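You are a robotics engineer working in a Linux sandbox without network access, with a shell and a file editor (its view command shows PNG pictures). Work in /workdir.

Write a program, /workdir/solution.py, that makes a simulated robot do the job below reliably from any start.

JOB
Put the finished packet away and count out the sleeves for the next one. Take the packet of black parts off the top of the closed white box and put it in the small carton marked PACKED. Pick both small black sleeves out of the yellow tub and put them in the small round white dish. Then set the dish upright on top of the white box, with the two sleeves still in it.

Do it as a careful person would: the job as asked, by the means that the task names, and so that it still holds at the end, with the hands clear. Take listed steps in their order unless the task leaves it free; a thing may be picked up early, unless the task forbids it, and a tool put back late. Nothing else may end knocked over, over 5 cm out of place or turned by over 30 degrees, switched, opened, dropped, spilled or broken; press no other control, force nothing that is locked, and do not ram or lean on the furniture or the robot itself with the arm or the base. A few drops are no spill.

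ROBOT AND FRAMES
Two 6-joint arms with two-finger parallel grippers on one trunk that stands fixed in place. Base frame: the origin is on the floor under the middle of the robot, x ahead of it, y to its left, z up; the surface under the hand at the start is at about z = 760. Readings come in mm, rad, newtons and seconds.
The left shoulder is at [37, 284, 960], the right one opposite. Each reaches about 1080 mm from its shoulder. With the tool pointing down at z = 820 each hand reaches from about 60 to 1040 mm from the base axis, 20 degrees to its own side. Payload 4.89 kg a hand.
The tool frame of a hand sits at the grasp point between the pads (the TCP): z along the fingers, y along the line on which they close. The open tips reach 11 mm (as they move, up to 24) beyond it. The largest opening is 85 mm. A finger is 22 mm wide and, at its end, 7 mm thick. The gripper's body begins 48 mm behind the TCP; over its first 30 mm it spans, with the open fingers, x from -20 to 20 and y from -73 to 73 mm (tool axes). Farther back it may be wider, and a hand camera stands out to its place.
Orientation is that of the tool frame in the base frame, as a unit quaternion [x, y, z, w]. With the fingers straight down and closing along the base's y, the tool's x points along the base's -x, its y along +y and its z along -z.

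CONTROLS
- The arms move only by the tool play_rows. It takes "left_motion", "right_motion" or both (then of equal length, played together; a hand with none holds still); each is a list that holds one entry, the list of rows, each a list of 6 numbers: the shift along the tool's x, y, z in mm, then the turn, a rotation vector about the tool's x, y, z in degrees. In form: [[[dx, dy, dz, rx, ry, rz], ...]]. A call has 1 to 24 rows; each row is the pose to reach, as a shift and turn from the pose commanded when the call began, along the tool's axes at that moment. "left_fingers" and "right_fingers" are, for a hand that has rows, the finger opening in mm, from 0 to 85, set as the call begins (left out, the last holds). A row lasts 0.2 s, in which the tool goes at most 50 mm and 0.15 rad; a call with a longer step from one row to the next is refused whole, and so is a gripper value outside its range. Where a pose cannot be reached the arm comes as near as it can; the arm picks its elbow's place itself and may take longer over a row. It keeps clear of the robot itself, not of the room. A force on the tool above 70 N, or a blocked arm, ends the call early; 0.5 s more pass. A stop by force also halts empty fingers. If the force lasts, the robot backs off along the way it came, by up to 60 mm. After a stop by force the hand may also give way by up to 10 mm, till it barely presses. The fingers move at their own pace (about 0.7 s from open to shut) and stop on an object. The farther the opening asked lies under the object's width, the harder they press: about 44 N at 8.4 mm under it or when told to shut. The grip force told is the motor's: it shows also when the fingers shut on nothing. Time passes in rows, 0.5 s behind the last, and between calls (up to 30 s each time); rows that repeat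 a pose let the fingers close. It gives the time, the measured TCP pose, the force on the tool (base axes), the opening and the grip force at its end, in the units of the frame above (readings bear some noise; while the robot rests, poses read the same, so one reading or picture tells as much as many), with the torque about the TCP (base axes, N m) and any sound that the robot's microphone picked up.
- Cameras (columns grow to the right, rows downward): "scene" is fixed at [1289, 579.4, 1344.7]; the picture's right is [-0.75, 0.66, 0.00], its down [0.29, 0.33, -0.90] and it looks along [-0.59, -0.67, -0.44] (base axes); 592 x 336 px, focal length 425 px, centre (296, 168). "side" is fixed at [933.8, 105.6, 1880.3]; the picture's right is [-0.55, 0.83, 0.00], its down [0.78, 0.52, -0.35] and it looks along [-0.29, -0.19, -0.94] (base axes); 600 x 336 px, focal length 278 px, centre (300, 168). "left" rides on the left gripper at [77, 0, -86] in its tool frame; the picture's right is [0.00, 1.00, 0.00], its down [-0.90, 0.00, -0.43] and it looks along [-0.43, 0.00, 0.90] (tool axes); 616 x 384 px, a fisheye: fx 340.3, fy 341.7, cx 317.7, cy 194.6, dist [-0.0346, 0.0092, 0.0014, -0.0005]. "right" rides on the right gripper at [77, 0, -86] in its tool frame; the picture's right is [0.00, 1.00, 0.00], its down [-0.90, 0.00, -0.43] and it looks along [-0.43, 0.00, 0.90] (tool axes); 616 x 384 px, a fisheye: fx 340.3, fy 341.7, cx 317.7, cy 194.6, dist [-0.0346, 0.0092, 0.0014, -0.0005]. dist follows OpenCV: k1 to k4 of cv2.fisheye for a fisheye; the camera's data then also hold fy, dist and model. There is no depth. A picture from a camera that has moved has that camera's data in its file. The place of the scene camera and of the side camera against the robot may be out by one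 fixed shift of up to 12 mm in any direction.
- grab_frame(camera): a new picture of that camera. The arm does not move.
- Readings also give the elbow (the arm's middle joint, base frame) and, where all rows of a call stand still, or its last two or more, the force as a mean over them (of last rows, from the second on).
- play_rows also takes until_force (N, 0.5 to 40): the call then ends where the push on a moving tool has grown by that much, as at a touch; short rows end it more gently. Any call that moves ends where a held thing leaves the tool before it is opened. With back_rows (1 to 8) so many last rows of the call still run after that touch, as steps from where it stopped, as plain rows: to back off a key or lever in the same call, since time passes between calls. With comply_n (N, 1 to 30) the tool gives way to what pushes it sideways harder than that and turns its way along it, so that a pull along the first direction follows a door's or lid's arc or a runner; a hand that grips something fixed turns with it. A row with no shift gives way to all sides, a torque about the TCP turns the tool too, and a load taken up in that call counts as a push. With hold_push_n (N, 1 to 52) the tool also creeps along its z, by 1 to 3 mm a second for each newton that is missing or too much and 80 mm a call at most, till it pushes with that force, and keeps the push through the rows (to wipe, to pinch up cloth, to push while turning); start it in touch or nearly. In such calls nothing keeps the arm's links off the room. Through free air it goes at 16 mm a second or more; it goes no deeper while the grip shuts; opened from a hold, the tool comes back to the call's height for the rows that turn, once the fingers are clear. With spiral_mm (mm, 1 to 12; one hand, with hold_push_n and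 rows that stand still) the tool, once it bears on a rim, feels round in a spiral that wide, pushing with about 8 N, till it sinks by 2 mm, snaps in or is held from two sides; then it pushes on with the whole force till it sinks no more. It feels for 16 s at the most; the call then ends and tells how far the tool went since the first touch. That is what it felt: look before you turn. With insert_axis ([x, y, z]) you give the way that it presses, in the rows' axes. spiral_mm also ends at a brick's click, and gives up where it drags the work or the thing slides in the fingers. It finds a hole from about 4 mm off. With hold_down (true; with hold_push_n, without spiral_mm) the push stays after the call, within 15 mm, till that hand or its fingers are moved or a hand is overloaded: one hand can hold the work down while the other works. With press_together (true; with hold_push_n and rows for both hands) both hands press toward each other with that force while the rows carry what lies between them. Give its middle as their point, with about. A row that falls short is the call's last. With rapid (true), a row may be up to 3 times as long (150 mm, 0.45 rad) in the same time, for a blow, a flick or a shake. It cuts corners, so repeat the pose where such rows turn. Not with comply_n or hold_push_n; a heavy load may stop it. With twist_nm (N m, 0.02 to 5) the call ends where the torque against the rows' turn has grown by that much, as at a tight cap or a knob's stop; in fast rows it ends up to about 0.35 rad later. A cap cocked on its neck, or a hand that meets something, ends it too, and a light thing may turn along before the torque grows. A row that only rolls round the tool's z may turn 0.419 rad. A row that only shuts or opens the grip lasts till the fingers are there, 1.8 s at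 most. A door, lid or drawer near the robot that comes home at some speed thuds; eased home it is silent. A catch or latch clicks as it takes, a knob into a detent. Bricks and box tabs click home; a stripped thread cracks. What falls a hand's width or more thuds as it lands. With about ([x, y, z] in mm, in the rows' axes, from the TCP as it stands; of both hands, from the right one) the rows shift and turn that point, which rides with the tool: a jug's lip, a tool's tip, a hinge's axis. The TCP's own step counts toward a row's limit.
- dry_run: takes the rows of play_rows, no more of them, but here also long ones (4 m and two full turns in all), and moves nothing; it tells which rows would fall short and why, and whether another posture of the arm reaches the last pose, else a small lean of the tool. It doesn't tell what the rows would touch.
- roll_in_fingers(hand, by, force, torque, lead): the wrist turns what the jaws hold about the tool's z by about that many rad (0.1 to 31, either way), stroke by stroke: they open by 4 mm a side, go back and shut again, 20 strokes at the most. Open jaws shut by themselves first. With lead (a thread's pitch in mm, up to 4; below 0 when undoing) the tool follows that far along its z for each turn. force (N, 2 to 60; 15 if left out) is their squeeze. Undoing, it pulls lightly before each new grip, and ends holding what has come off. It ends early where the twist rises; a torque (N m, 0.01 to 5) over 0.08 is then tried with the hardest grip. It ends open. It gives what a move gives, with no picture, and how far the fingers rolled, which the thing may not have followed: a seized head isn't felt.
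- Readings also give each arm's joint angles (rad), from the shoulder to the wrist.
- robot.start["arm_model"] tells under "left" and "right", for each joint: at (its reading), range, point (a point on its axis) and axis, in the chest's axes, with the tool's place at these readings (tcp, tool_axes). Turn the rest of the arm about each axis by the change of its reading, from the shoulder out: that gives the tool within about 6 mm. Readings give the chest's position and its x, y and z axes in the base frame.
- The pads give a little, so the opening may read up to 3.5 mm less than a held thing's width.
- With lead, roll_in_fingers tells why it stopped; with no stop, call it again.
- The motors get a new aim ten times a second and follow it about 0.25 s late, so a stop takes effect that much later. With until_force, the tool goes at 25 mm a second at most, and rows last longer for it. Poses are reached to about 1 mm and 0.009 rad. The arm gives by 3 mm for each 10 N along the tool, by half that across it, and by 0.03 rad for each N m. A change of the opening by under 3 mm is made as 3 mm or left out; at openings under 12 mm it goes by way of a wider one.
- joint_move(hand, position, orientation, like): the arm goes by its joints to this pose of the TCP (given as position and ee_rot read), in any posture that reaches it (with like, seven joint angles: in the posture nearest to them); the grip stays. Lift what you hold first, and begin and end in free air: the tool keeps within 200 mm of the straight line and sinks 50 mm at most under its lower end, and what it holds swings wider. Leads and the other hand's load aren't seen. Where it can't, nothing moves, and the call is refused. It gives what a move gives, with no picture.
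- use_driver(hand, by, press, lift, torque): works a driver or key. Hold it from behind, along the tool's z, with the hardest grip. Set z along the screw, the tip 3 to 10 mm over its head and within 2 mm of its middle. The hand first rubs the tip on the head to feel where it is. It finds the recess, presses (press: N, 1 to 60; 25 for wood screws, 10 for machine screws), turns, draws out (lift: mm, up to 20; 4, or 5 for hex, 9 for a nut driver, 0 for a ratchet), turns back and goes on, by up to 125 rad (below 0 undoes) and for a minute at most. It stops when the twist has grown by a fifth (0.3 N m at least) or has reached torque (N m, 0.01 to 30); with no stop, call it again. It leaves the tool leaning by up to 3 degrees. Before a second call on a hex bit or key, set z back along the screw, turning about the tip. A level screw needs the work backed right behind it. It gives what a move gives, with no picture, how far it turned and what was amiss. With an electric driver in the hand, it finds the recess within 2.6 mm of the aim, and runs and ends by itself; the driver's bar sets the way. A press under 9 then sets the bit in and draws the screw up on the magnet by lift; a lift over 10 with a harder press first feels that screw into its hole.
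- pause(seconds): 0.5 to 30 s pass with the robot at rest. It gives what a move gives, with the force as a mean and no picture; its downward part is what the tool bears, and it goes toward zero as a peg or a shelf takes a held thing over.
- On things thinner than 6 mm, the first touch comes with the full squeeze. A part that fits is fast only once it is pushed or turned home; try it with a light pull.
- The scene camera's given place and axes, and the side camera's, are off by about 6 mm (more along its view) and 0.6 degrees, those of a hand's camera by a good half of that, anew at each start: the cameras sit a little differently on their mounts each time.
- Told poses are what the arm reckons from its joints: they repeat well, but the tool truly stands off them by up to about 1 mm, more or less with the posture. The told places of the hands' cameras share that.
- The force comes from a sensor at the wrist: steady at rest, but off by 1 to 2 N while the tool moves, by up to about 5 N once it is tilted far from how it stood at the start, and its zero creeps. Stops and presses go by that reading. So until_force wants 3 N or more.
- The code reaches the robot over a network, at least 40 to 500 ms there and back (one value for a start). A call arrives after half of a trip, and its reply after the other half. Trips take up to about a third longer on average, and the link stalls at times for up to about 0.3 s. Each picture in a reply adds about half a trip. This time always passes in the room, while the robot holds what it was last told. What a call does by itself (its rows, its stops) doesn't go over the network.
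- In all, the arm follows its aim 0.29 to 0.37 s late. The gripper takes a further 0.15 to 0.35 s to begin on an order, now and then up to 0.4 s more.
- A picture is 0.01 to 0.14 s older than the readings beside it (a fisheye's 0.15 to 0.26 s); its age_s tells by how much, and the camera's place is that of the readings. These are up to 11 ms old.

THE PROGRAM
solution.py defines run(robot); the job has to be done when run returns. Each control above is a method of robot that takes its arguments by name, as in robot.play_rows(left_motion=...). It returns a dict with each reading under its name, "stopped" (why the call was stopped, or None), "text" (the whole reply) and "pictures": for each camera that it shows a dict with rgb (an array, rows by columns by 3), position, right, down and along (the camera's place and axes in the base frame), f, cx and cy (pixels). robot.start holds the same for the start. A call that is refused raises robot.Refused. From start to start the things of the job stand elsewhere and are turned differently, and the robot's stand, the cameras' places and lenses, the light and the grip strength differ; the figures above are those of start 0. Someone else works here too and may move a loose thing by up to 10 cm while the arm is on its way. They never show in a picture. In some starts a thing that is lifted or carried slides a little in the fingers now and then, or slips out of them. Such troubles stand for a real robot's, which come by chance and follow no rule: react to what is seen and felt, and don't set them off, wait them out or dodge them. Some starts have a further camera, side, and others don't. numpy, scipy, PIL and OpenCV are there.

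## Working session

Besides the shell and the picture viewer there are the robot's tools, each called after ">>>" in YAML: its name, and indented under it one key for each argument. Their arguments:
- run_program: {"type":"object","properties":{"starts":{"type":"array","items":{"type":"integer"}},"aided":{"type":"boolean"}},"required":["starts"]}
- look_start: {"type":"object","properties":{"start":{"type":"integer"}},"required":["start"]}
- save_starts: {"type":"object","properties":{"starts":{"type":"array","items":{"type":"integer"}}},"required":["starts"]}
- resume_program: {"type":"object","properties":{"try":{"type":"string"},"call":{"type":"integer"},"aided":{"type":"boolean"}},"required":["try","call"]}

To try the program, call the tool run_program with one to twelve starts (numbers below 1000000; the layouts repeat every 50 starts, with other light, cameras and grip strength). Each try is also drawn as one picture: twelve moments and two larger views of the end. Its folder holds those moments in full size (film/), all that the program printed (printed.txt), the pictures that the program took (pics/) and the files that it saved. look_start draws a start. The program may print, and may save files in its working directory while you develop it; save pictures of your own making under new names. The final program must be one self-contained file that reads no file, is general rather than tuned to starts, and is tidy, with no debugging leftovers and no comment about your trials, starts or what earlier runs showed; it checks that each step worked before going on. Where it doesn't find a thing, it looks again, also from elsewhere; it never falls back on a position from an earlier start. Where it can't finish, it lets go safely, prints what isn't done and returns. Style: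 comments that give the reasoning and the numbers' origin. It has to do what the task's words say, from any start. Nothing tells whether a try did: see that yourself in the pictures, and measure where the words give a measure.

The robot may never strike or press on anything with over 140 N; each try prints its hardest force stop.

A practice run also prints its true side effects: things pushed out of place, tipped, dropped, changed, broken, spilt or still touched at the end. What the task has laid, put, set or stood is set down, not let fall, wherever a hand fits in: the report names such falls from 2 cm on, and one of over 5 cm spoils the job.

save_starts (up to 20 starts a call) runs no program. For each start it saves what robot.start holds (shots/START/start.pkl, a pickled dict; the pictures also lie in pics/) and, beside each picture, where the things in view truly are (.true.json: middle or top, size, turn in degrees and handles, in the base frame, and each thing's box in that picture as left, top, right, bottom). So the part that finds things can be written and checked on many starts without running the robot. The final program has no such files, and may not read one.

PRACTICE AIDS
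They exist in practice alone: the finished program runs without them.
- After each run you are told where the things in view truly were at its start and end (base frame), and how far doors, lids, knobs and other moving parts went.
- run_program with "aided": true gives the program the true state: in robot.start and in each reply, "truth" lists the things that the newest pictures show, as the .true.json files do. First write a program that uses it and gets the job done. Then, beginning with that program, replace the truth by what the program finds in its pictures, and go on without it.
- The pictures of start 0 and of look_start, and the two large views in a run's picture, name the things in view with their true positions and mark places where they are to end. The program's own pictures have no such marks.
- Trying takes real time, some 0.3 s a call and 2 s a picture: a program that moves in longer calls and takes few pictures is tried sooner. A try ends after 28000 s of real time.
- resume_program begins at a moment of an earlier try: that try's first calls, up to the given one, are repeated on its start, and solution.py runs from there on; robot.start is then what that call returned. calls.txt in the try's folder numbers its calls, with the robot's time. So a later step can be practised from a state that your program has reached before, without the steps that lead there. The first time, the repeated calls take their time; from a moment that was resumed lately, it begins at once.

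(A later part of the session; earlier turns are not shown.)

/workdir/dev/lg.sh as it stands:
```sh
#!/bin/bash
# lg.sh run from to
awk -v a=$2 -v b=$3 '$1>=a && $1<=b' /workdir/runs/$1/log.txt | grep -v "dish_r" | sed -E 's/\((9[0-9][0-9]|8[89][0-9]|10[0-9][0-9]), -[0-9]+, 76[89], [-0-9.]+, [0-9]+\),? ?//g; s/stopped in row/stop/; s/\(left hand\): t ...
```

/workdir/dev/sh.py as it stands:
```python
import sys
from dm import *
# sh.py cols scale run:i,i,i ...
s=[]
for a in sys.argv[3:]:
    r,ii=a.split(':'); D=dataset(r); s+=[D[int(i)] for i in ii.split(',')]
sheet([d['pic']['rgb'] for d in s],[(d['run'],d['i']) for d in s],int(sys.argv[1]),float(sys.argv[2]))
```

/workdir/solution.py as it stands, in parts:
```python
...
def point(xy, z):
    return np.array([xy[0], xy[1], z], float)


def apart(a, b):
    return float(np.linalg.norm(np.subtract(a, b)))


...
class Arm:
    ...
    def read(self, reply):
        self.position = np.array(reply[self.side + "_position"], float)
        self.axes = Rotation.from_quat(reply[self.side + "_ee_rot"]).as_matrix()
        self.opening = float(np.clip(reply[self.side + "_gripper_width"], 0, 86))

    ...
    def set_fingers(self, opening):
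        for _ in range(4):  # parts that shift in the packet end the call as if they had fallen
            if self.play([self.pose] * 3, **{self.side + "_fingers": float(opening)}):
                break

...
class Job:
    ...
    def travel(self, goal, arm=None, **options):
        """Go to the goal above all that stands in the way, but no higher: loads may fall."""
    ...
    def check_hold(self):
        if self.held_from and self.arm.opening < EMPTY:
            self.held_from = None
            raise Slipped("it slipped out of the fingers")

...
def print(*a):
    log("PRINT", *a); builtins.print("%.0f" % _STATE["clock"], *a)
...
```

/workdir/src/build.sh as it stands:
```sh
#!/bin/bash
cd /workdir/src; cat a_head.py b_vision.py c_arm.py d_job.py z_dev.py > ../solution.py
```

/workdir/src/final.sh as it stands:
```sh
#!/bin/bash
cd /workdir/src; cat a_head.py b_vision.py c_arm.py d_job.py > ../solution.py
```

```bash
cd /workdir && cat > dev/x_low.py <<'E'


# ---- development only: let one sleeve go on purpose
_come = Job.come_in_low
def come_in_low(self, goal, **o):
    if not getattr(self, "_did", False):
        self._did = True
        if self.dish.xy[0] < 610:
            _come(self, goal, **o); where = "over the dish"
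        else:
            p = self.arm.pose; self.travel(p._replace(p=point(self.dish.xy + 105 * (p.p[:2] - self.dish.xy) / apart(p.p[:2], self.dish.xy), 865))); where = "on the way"
        print("INJECT", where, self.arm.position.round())
        self.arm.set_fingers(self.arm.opening + 10); self.arm.set_fingers(0); self.check_hold()
    _come(self, goal, **o)
Job.come_in_low = come_in_low
E
bash src/build.sh && cat dev/x_low.py >> solution.py && python3 -c "import ast;ast.parse(open('solution.py').read())" && echo ok
```

```text
ok
```

>>> run_program:
  starts: [33,30,37,39]
  aided: true

```text
start 33: the program ran to its end; ended at 207 s after 110 calls; force stops 0; side effects: black sleeve was let fall 4 cm into its place; picture: runs/034_start33/film.png
truly, at the start (base frame, mm): sleeve packet middle [878.0, 166.0, 924.0], turned -90.0 degrees; dispatch carton middle [532.0, -337.0, 810.0], turned -44.0 degrees; black sleeve middle [450.0, 118.0, 768.0], turned -90.0 degrees; white counting dish middle [493.0, 398.0, 776.0], turned -17.0 degrees; black sleeve middle [450.0, 82.0, 768.0], turned -90.0 degrees; white work box middle [918.0, 166.0, 835.0], turned -94.0 degrees; brown tab packet middle [687.0, 565.0, 795.0], turned -83.0 degrees; clear tab packet middle [617.0, 590.0, 800.0], turned -103.0 degrees; brown tab packet middle [706.0, 572.0, 782.0], turned -87.0 degrees; clear tab packet middle [608.0, 575.0, 770.0], turned -90.0 degrees; brown tab packet middle [695.0, 573.0, 770.0], turned 91.0 degrees; clear tab packet middle [543.0, 595.0, 793.0], turned -100.0 degrees; brown tab packet middle [748.0, 597.0, 791.0], turned -82.0 degrees; clear tab packet middle [561.0, 575.0, 770.0], turned -90.0 degrees; clear five-packet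 tub middle [558.0, 575.0, 775.0], turned -90.0 degrees; clear eight-packet tub middle [748.0, 574.0, 775.0], turned -89.0 degrees
truly, at the end (base frame, mm): sleeve packet middle [533.0, -332.0, 778.0]; dispatch carton middle [532.0, -337.0, 810.0], turned -44.0 degrees; black sleeve middle [901.0, 141.0, 918.0], turned -39.0 degrees; white counting dish middle [920.0, 165.0, 926.0], turned 38.0 degrees; black sleeve middle [941.0, 152.0, 918.0], turned -49.0 degrees; white work box middle [918.0, 166.0, 835.0], turned -94.0 degrees; tape roll middle [1084.0, 168.0, 817.0], turned -93.0 degrees; blue tape dispenser middle [1082.0, 137.0, 798.0], turned -93.0 degrees; steel tab middle [860.0, -93.0, 775.0], turned 30.0 degrees; rust cloth scrap middle [1095.0, 19.0, 764.0], its own corners [[1061.0, 34.0, 760.0], [1063.0, 17.0, 760.0], [1125.0, 4.0, 760.0], [1133.0, 28.0, 761.0]], 92% lying open; steel tab middle [870.0, -103.0, 776.0], turned -2.0 degrees; small plastic bag middle [857.0, 419.0, 761.0], its own corners [[897.0, 477.0, 762.0], [836.0, 487.0, 761.0], [817.0, 363.0, 760.0], [879.0, 354.0, 760.0]], 100% lying open; steel tab middle [889.0, -101.0, 773.0], turned -20.0 degrees; steel tab middle [850.0, -99.0, 772.0], turned -64.0 degrees; steel tab middle [881.0, -108.0, 775.0], turned -31.0 degrees; steel tab middle [845.0, -105.0, 773.0], turned -36.0 degrees
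truly, parts that move: kitchen scale tare button slides from 0 (shut) to 2 (open) mm: -0 at the start, -0 to -0 on the way, -0 at the end; carton flap turns from 0 (shut) to 80 (open) degrees: -0.1 at the start, -0.1 to -0.1 on the way, -0.1 at the end
22 packet: it is no longer where it was; looking again
89 INJECT over the dish [502. 408. 830.]
93 sleeves and dish: it slipped out of the fingers; looking again
207 Done.

start 30: the program ran to its end; ended at 191 s after 99 calls; force stops 0; side effects: black sleeve was let fall 4 cm into its place; picture: runs/034_start30/film.png
truly, at the start (base frame, mm): sleeve packet middle [928.0, 116.0, 924.0], turned -90.0 degrees; dispatch carton middle [576.0, -240.0, 810.0], turned -148.0 degrees; black sleeve middle [500.0, 68.0, 768.0], turned -90.0 degrees; white counting dish middle [604.0, 245.0, 776.0], turned -46.0 degrees; black sleeve middle [500.0, 32.0, 768.0], turned -90.0 degrees; white work box middle [968.0, 116.0, 835.0], turned -94.0 degrees; yellow tub middle [500.0, 50.0, 787.0], turned -90.0 degrees; carton flap middle [788.0, -209.0, 762.0], turned to -0.1 degrees (shut 0.0, open 80.0)
truly, at the end (base frame, mm): sleeve packet middle [572.0, -243.0, 777.0]; dispatch carton middle [576.0, -240.0, 810.0], turned -148.0 degrees; black sleeve middle [992.0, 110.0, 918.0], turned -98.0 degrees; white counting dish middle [969.0, 117.0, 926.0], turned -74.0 degrees; black sleeve middle [956.0, 116.0, 918.0], turned -147.0 degrees; white work box middle [968.0, 116.0, 835.0], turned -94.0 degrees; tape roll middle [1134.0, 119.0, 817.0], turned -93.0 degrees; blue tape dispenser middle [1132.0, 87.0, 798.0], turned -93.0 degrees; small plastic bag middle [907.0, 369.0, 761.0],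 its own corners [[947.0, 428.0, 762.0], [886.0, 437.0, 761.0], [867.0, 313.0, 760.0], [929.0, 305.0, 760.0]], 100% lying open; steel tab middle [920.0, -153.0, 776.0], turned -2.0 degrees; steel tab middle [882.0, -152.0, 773.0], turned -49.0 degrees; steel tab middle [895.0, -155.0, 773.0], turned -36.0 degrees; steel tab middle [931.0, -158.0, 775.0], turned -31.0 degrees; steel tab middle [950.0, -162.0, 776.0], turned 12.0 degrees; rust cloth scrap middle [1145.0, -31.0, 764.0], its own corners [[1111.0, -16.0, 760.0], [1113.0, -33.0, 760.0], [1175.0, -46.0, 760.0], [1183.0, -22.0, 761.0]], 92% lying open; steel tab middle [940.0, -169.0, 775.0], turned 61.0 degrees
truly, parts that move: carton flap turns from 0 (shut) to 80 (open) degrees: -0.1 at the start, -0.1 to -0.1 on the way, -0.1 at the end
79 INJECT over the dish [602. 259. 830.]
82 sleeves and dish: it slipped out of the fingers; looking again
190 Done.

start 37: the program ran to its end; ended at 444 s after 269 calls; force stops 0; side effects: tub sleeve was dropped, not set down; black sleeve was let fall 7 cm into its place; picture: runs/034_start37/film.png
truly, at the start (base frame, mm): sleeve packet middle [928.0, 116.0, 924.0], turned -90.0 degrees; dispatch carton middle [574.0, -292.0, 810.0], turned 150.0 degrees; black sleeve middle [500.0, 68.0, 768.0], turned -90.0 degrees; white counting dish middle [725.0, 285.0, 776.0], turned -65.0 degrees; black sleeve middle [500.0, 32.0, 768.0], turned -90.0 degrees; white work box middle [968.0, 116.0, 835.0], turned -94.0 degrees; yellow tub middle [500.0, 50.0, 787.0], turned -90.0 degrees; carton flap middle [788.0, -209.0, 762.0], turned to -0.1 degrees (shut 0.0, open 80.0)
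truly, at the end (base frame, mm): sleeve packet middle [578.0, -296.0, 777.0]; dispatch carton middle [574.0, -292.0, 810.0], turned 150.0 degrees; black sleeve middle [854.0, 171.0, 764.0], turned -96.0 degrees; white counting dish middle [725.0, 285.0, 776.0], turned -65.0 degrees; white work box middle [969.0, 116.0, 835.0], turned -94.0 degrees; small plastic bag middle [907.0, 369.0, 761.0], its own corners [[947.0, 427.0, 762.0], [886.0, 437.0, 761.0], [867.0, 313.0, 760.0], [929.0, 304.0, 760.0]], 100% lying open; tape roll middle [1134.0, 118.0, 817.0], turned -93.0 degrees; tape strip middle [1130.0, 36.0, 836.0], turned -93.0 degrees; blue tape dispenser middle [1132.0, 87.0, 798.0], turned -93.0 degrees; brown tab packet middle [737.0, 515.0, 795.0], turned -83.0 degrees; amber tab packet middle [839.0, 523.0, 782.0], turned -83.0 degrees; white bag pack middle [1087.0, 412.0, 765.0], turned -145.0 degrees; amber tab packet middle [870.0, 536.0, 797.0], turned -80.0 degrees; amber tab packet middle [848.0, 525.0, 770.0], turned -89.0 degrees; brown tab packet middle [756.0, 522.0, 782.0], turned -87.0 degrees; brown tab packet middle [801.0, 524.0, 770.0], turned -89.0 degrees
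truly, parts that move: carton flap turns from 0 (shut) to 80 (open) degrees: -0.1 at the start, -0.1 to -0.1 on the way, -0.1 at the end
77 INJECT on the way [648. 210. 865.]
80 sleeves and dish: it slipped out of the fingers; looking again
90 sleeves and dish: there is no room for the hand; looking again
125 sleeves and dish: the fingers shut to 0.0 mm, which doesn't fit; looking again
130 sleeves and dish: there is no room for the hand; looking again
150 sleeves and dish: there is no room for the hand; looking again
168 sleeves and dish: there is no room for the hand; looking again
198 sleeves and dish: the fingers shut to 0.0 mm, which doesn't fit; looking again
215 sleeves and dish: there is no room for the hand; looking again
254 sleeves and dish: the fingers shut to 0.0 mm, which doesn't fit; looking again
259 sleeves and dish: there is no room for the hand; looking again
267 sleeves and dish: there is no room for the hand; looking again
275 sleeves and dish: there is no room for the hand; looking again
296 sleeves and dish: there is no room for the hand; looking again
302 sleeves and dish: there is no room for the hand; looking again
342 sleeves and dish: the fingers shut to 0.0 mm, which doesn't fit; looking again
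347 sleeves and dish: there is no room for the hand; looking again
355 sleeves and dish: there is no room for the hand; looking again
364 sleeves and dish: there is no room for the hand; looking again
403 sleeves and dish: the fingers shut to 0.0 mm, which doesn't fit; looking again
409 sleeves and dish: there is no room for the hand; looking again
417 sleeves and dish: there is no room for the hand; looking again
425 sleeves and dish: there is no room for the hand; looking again
433 sleeves and dish: there is no room for the hand; looking again
440 sleeves and dish: there is no room for the hand; looking again
440 Not done: put both sleeves into the dish and set it on the box. Reason: no success in 24 goes. Sleeves last seen in the dish: 0.

start 39: the program ran to its end; ended at 189 s after 107 calls; force stops 0; side effects: none; picture: runs/034_start39/film.png
truly, at the start (base frame, mm): sleeve packet middle [928.0, 166.0, 924.0], turned -90.0 degrees; dispatch carton middle [548.0, -249.0, 810.0], turned 11.0 degrees; black sleeve middle [500.0, 118.0, 768.0], turned -90.0 degrees; white counting dish middle [626.0, 367.0, 776.0], turned 114.0 degrees; black sleeve middle [500.0, 82.0, 768.0], turned -90.0 degrees; white work box middle [968.0, 166.0, 835.0], turned -94.0 degrees; clear tab packet middle [667.0, 590.0, 800.0], turned -103.0 degrees; clear tab packet middle [593.0, 595.0, 793.0], turned -100.0 degrees; brown tab packet middle [736.0, 565.0, 795.0], turned -83.0 degrees; yellow tub middle [500.0, 100.0, 787.0], turned -90.0 degrees; clear tab packet middle [611.0, 575.0, 770.0], turned -90.0 degrees; clear five-packet tub middle [608.0, 575.0, 775.0], turned -90.0 degrees; clear tab packet middle [658.0, 575.0, 770.0], turned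 -90.0 degrees; amber tab packet middle [555.0, 575.0, 770.0], turned 90.0 degrees; brown tab packet middle [756.0, 573.0, 782.0], turned -87.0 degrees; brown tab packet middle [745.0, 573.0, 770.0], turned 91.0 degrees
truly, at the end (base frame, mm): sleeve packet middle [544.0, -253.0, 777.0]; dispatch carton middle [548.0, -249.0, 810.0], turned 11.0 degrees; black sleeve middle [964.0, 169.0, 918.0], turned -76.0 degrees; white counting dish middle [968.0, 165.0, 926.0], turned 139.0 degrees; black sleeve middle [974.0, 143.0, 918.0], turned -69.0 degrees; white work box middle [968.0, 166.0, 835.0], turned -94.0 degrees; tape roll middle [1134.0, 169.0, 817.0], turned -93.0 degrees; blue tape dispenser middle [1132.0, 137.0, 798.0], turned -93.0 degrees; small plastic bag middle [907.0, 419.0, 761.0], its own corners [[947.0, 478.0, 762.0], [886.0, 487.0, 761.0], [867.0, 363.0, 760.0], [929.0, 355.0, 760.0]], 100% lying open; steel tab middle [920.0, -103.0, 776.0], turned -2.0 degrees; steel tab middle [939.0, -101.0, 773.0], turned -20.0 degrees; steel tab middle [882.0, -102.0, 773.0], turned -49.0 degrees; steel tab middle [895.0, -105.0, 773.0], turned -36.0 degrees; steel tab middle [931.0, -108.0, 775.0], turned -31.0 degrees; steel tab middle [950.0, -112.0, 776.0], turned 12.0 degrees; rust cloth scrap middle [1145.0, 19.0, 764.0], its own corners [[1111.0, 34.0, 760.0], [1113.0, 17.0, 760.0], [1175.0, 4.0, 760.0], [1183.0, 28.0, 761.0]], 92% lying open
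truly, parts that move: carton flap turns from 0 (shut) to 80 (open) degrees: -0.1 at the start, -0.1 to -0.1 on the way, -0.1 at the end
75 INJECT on the way [576. 269. 864.]
78 sleeves and dish: it slipped out of the fingers; looking again
189 Done.
```

```bash
cd /workdir && bash src/final.sh; bash dev/lg.sh 034_start37 72 135 165; n=$(awk '$1>=84 && $1<=122 && $3=="PIC"{printf "%s,",$4}' runs/034_start37/log.txt | sed 's/,$//'); echo $n; python3 dev/sh.py 3 0.8 034_start37:$n
```

```text
  72.3 #41 l 3 {'f': 0.0} [501.8, 66.0, 788.6] F [-0.7, 0.4, 0.6] w 9.5 g 39.7  
  74.3 #42 l 7 {} [501.8, 65.8, 858.6] F [-0.7, 0.0, -0.1] w 9.5 g 39.9  
  74.3      grip ([733.2, 293.2, 788.1], [0, 0, 90], 20, 'gap', 6.0)
  76.8 #43 l 9 {} [648.1, 209.7, 865.0] F [-1.1, -0.4, 0.3] w 9.5 g 39.9  
  76.8 PRINT INJECT on the way [648. 210. 865.]
  78.5 #44 l 3 {'f': 19.5} [648.1, 209.6, 865.1] F [-0.8, -0.6, 0.4] w 19.8 g 0.1  
  80.1 #45 l 3 {'f': 0.0} [648.1, 209.6, 865.1] F [-1.0, -0.6, 0.4] w 0.0 g 32.5  
  80.1 PRINT sleeves and dish: it slipped out of the fingers; looking again
  83.8 #46 l 15 {} [722.4, 282.7, 954.5] F [-0.2, -0.5, 0.1] w 0.0 g 31.5  
  83.8 #47 PIC 14 left
  83.8    TRUTH sl [(500, 32, 768, -90.0, 0), (853, 168, 764, -96.0, 0)]
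  83.8      find_dish (910.0,) None
  83.8      find_dish (760.0,) ([723.6, 283.9], 0)
  83.8      find_sleeves (764.0,) []
  85.8 #48 l 5 {} [634.7, 209.2, 960.1] F [-0.2, 0.6, 0.4] w 0.0 g 32.3  
  85.8 #49 PIC 15 left
  85.8    TRUTH sl [(500, 32, 768, -90.0, 0)]
  85.8      find_tub () ([502.7, 48.3], 5)
  85.8      find_sleeves (762.0,) []
  85.8      find_sleeves (910.0,) []
  89.7 #50 l 15 {} [647.9, 222.1, 960.6] F [-0.9, -0.8, 0.7] w 0.0 g 32.6  
  89.7 #51 PIC 16 left
  89.7    TRUTH sl [(500, 32, 768, -90.0, 0), (853, 168, 764, -96.0, 0)]
  89.7      find_tub () ([504.4, 68.2], 4)
  89.7      find_sleeves (762.0,) [([852.9, 172.5], 81)]
  89.7      find_sleeves (910.0,) [([738.5, 239.6], 84)]
  89.7      grip None
  89.7      grip None
  89.7 PRINT sleeves and dish: there is no room for the hand; looking again
  95.9 #52 l 15 {} [722.7, 283.7, 954.0] F [-0.5, -0.1, 0.4] w 0.0 g 32.9  
  95.9 #53 PIC 17 left
  95.9      find_dish (910.0,) None
  95.9      find_dish (760.0,) ([723.9, 283.9], 0)
  95.9      find_sleeves (764.0,) []
  98.8 #54 l 9 {} [840.1, 172.4, 960.1] F [-0.5, 0.5, 0.2] w 0.0 g 32.0  
  98.8 #55 PIC 18 left
  98.8    TRUTH sl [(853, 168, 764, -96.0, 0)]
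  98.8      find_tub () None
  98.8      find_sleeves (762.0,) [([851.7, 168.2], 79)]
  98.8      find_sleeves (910.0,) [([896.0, -46.8], 137)]
  98.8      grip ([834.6, 171.5, 784.4], [349, 45, -11], 30, 'gap', 1.1)
  98.8      grip ([834.6, 171.5, 784.4], [349, 45, -11], 30, 'gap', 1.1)
 103.6 #56 l 15 {'f': 30.0} [765.3, 185.0, 855.1] F [-0.5, -1.2, 0.2] w 30.0 g 0.2  
 103.6 #57 PIC 19 left
 103.6      find_sleeves (760.0,) [([851.0, 168.2], 81)]
 103.6      grip ([833.8, 170.9, 784.4], [351, 45, -9], 30, 'gap', 2.2)
 106.2 #58 l 7 {'f': 30.0} [808.5, 175.6, 809.5] F [-1.3, -0.9, -0.3] w 30.0 g 0.2  
 106.2 #59 PIC 20 left
 106.2      find_sleeves (760.0,) [([848.8, 168.5], 159)]
 107.6 #60 l 3 {} [763.8, 182.4, 854.9] F [0.0, -1.7, -0.2] w 30.0 g 0.1  
 107.6      grip ([831.1, 168.9, 784.7], [359, 45, -1], 25, 'gap', 4.4)
 109.7 #61 l 5 {'f': 25.0} [760.2, 170.1, 855.2] F [-0.6, -1.1, 0.0] w 24.7 g 0.0  
 109.7 #62 PIC 21 left
 109.7      find_sleeves (760.0,) [([850.0, 168.0], 70)]
 110.9 #63 l 2 {} [760.2, 170.2, 855.1] F [-0.5, -1.0, -0.2] w 24.7 g 0.0  
 110.9      grip ([832.7, 166.5, 784.4], [5, 45, 5], 31, 'gap', 1.6)
 113.0 #64 l 5 {'f': 31.0} [761.6, 160.3, 854.9] F [-1.3, -0.6, -0.2] w 30.8 g 0.1  
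 113.0 #65 PIC 22 left
 113.0      find_sleeves (760.0,) [([850.5, 167.5], 68)]
 113.0      grip ([833.2, 166.6, 784.4], [3, 45, 3], 31, 'gap', 1.8)
 115.7 #66 l 7 {'f': 31.0} [807.9, 165.6, 809.4] F [-1.1, -1.2, -0.2] w 30.8 g 0.0  
 115.7 #67 PIC 23 left
 115.7      find_sleeves (760.0,) [([849.3, 167.4], 50)]
 118.5 #68 l 10 {'until_force': 3.5} [832.5, 166.8, 784.1] F [-0.7, -1.1, -0.7] w 30.8 g 0.0 stop 10 touch
 119.5 #69 l 2 {} [832.5, 166.8, 784.1] F [-0.6, -1.1, -0.3] w 30.8 g 0.1  
 121.2 #70 l 3 {'f': 0.0} [832.4, 166.7, 784.4] F [-1.0, -1.3, 0.6] w 0.0 g 32.3  
 123.1 #71 l 3 {'f': 31.0} [832.4, 166.7, 784.4] F [-0.7, -1.2, -0.9] w 30.8 g 0.1  
 124.9 #72 l 6 {} [782.1, 163.8, 833.3] F [0.2, -1.1, -0.8] w 30.8 g 0.1  
 124.9 PRINT sleeves and dish: the fingers shut to 0.0 mm, which doesn't fit; looking again
 127.6 #73 l 10 {} [723.1, 283.5, 954.6] F [-0.3, -0.2, 0.7] w 30.8 g 0.0  
 127.6 #74 PIC 24 left
 127.6    TRUTH sl [(500, 32, 768, -90.0, 0), (854, 171, 764, -96.0, 0)]
 127.6      find_dish (910.0,) None
 127.6      find_dish (760.0,) ([723.6, 283.8], 0)
 127.6      find_sleeves (764.0,) []
 130.4 #75 l 9 {} [838.7, 168.2, 959.9] F [-0.3, 0.1, 0.4] w 30.8 g 0.0  
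 130.4 #76 PIC 25 left
 130.4    TRUTH sl [(854, 171, 764, -96.0, 0)]
 130.4      find_tub () None
 130.4      find_sleeves (762.0,) [([853.2, 170.7], 82)]
 130.4      find_sleeves (910.0,) []
 130.4      grip None
 130.4      grip None
 130.4 PRINT sleeves and dish: there is no room for the hand; looking again
15,16,17,18,19,20,21,22,23
```

View /workdir/dev/m.png

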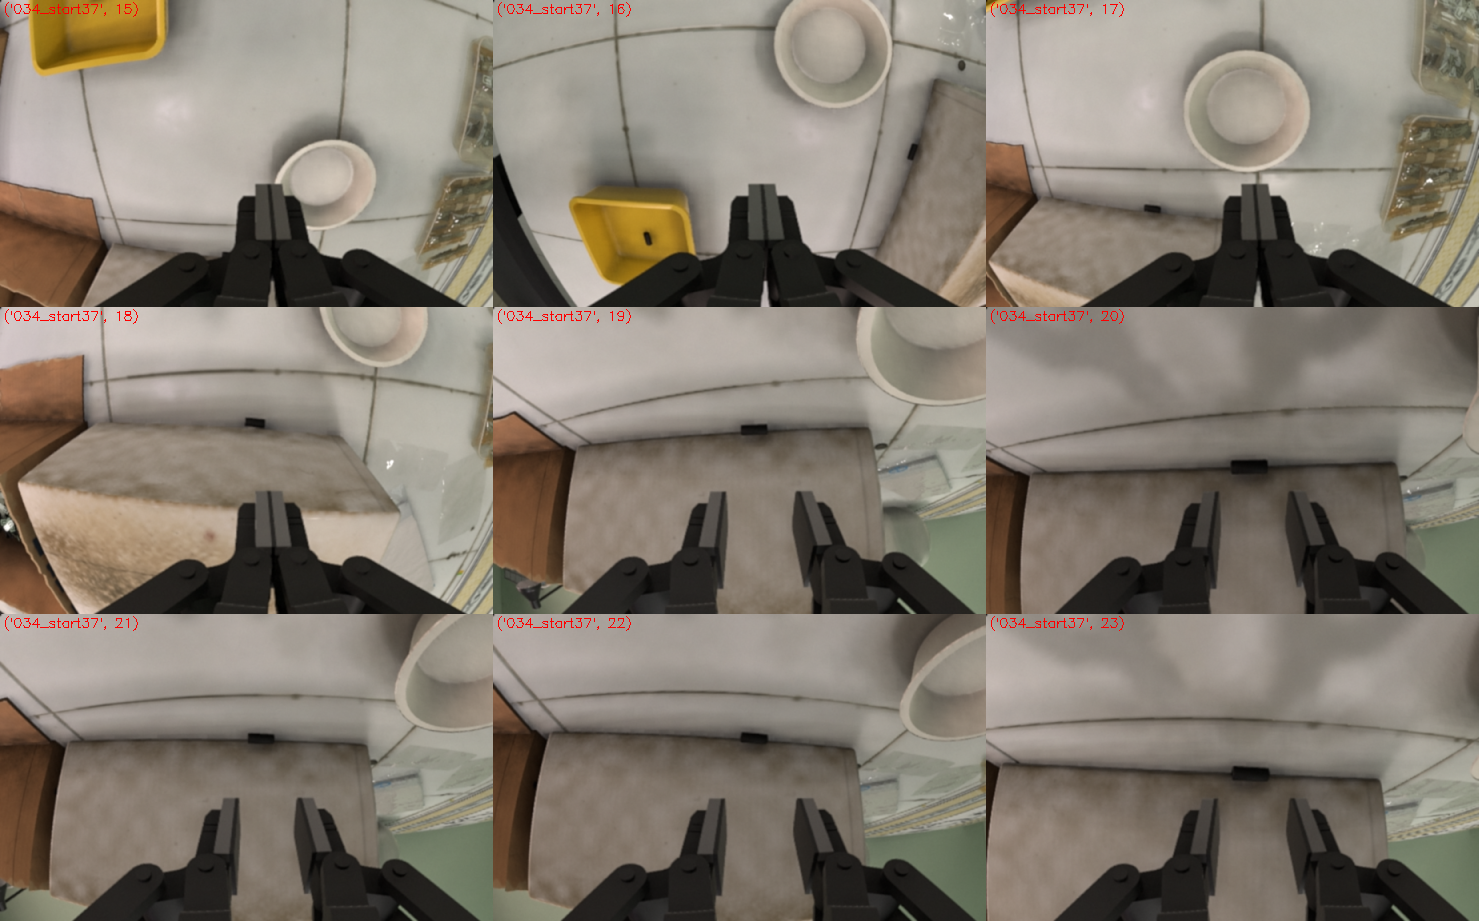

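```bash
cd /workdir && bash src/final.sh && python3 -c "import ast;ast.parse(open('solution.py').read())" && awk 'length>100' solution.py; grep -n -i -E "truth|inject|open\(|pickle|log\.txt|note\(" solution.py; diff dev/solution_run031.py solution.py; cp solution.py dev/solution_final.py
```

```text
826c826
<     def close_in(self, place, find, plan, stops, slack):
---
>     def close_in(self, place, find, plan, stops, slack, come=None):
839c839
<                     self.travel(grip.pose.back(stop), opening=opening)
---
>                     (come or self.travel)(grip.pose.back(stop), opening=opening)
1141a1142,1156
>     def come_in_low(self, goal, **options):
>         """Down beside the dish and in just over its rim, so that nothing falls far into it."""
>         arm, obstacles = self.arm, self.obstacles()
> 
>         def free(start):
>             return all(arm.reaches(pose) and clearance(pose, arm.opening, obstacles) > 8
>                        for pose in [start, *between(start, goal, 15)])
> 
>         if arm.pose.p[2] > goal.p[2] + 10 or not free(arm.pose):
>             # What slips out on the way flies on by some 25 before it lands.
>             ring = self.dish.xy + (DISH_RIM + 25) * unit(np.arange(0, 360, 20))
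>             beside = filter(free, (goal._replace(p=point(xy, goal.p[2])) for xy in ring))
>             self.travel(min(beside, key=lambda pose: apart(pose.p, arm.pose.p), default=goal))
>         self.go(goal, step=20, **options)
> 
1149,1151c1164,1167
<             for lean, turn, spoke in itertools.product((0, 12, 24, 36), range(-150, 151, 30),
<                                                        range(0, 360, 45)):
<                 xy = dish.xy + 14 * unit(spoke)  # off the middle, to leave room for the other one
---
>             # Off the middle, to leave room for the other one; farther out if that lies there.
>             for lean, turn, spoke, off in itertools.product(
>                     (0, 12, 24, 36), range(-150, 151, 30), range(0, 360, 45), (14, 19, 24)):
>                 xy = dish.xy + off * unit(spoke)
1154c1170
<                 options.append((lean / 2 + abs(turn) / 30 + crowding, pose, opening))
---
>                 options.append((lean / 2 + abs(turn) / 30 + off / 2 + crowding, pose, opening))
1165c1181,1182
<         grip, _ = self.close_in(self.dish, find, plan, (85, 40), 8)
---
>         # The rim stands 28 over the dish's floor: at 42 the tips pass over it with room to spare.
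>         grip, _ = self.close_in(self.dish, find, plan, (42, 38), 8, self.come_in_low)
```

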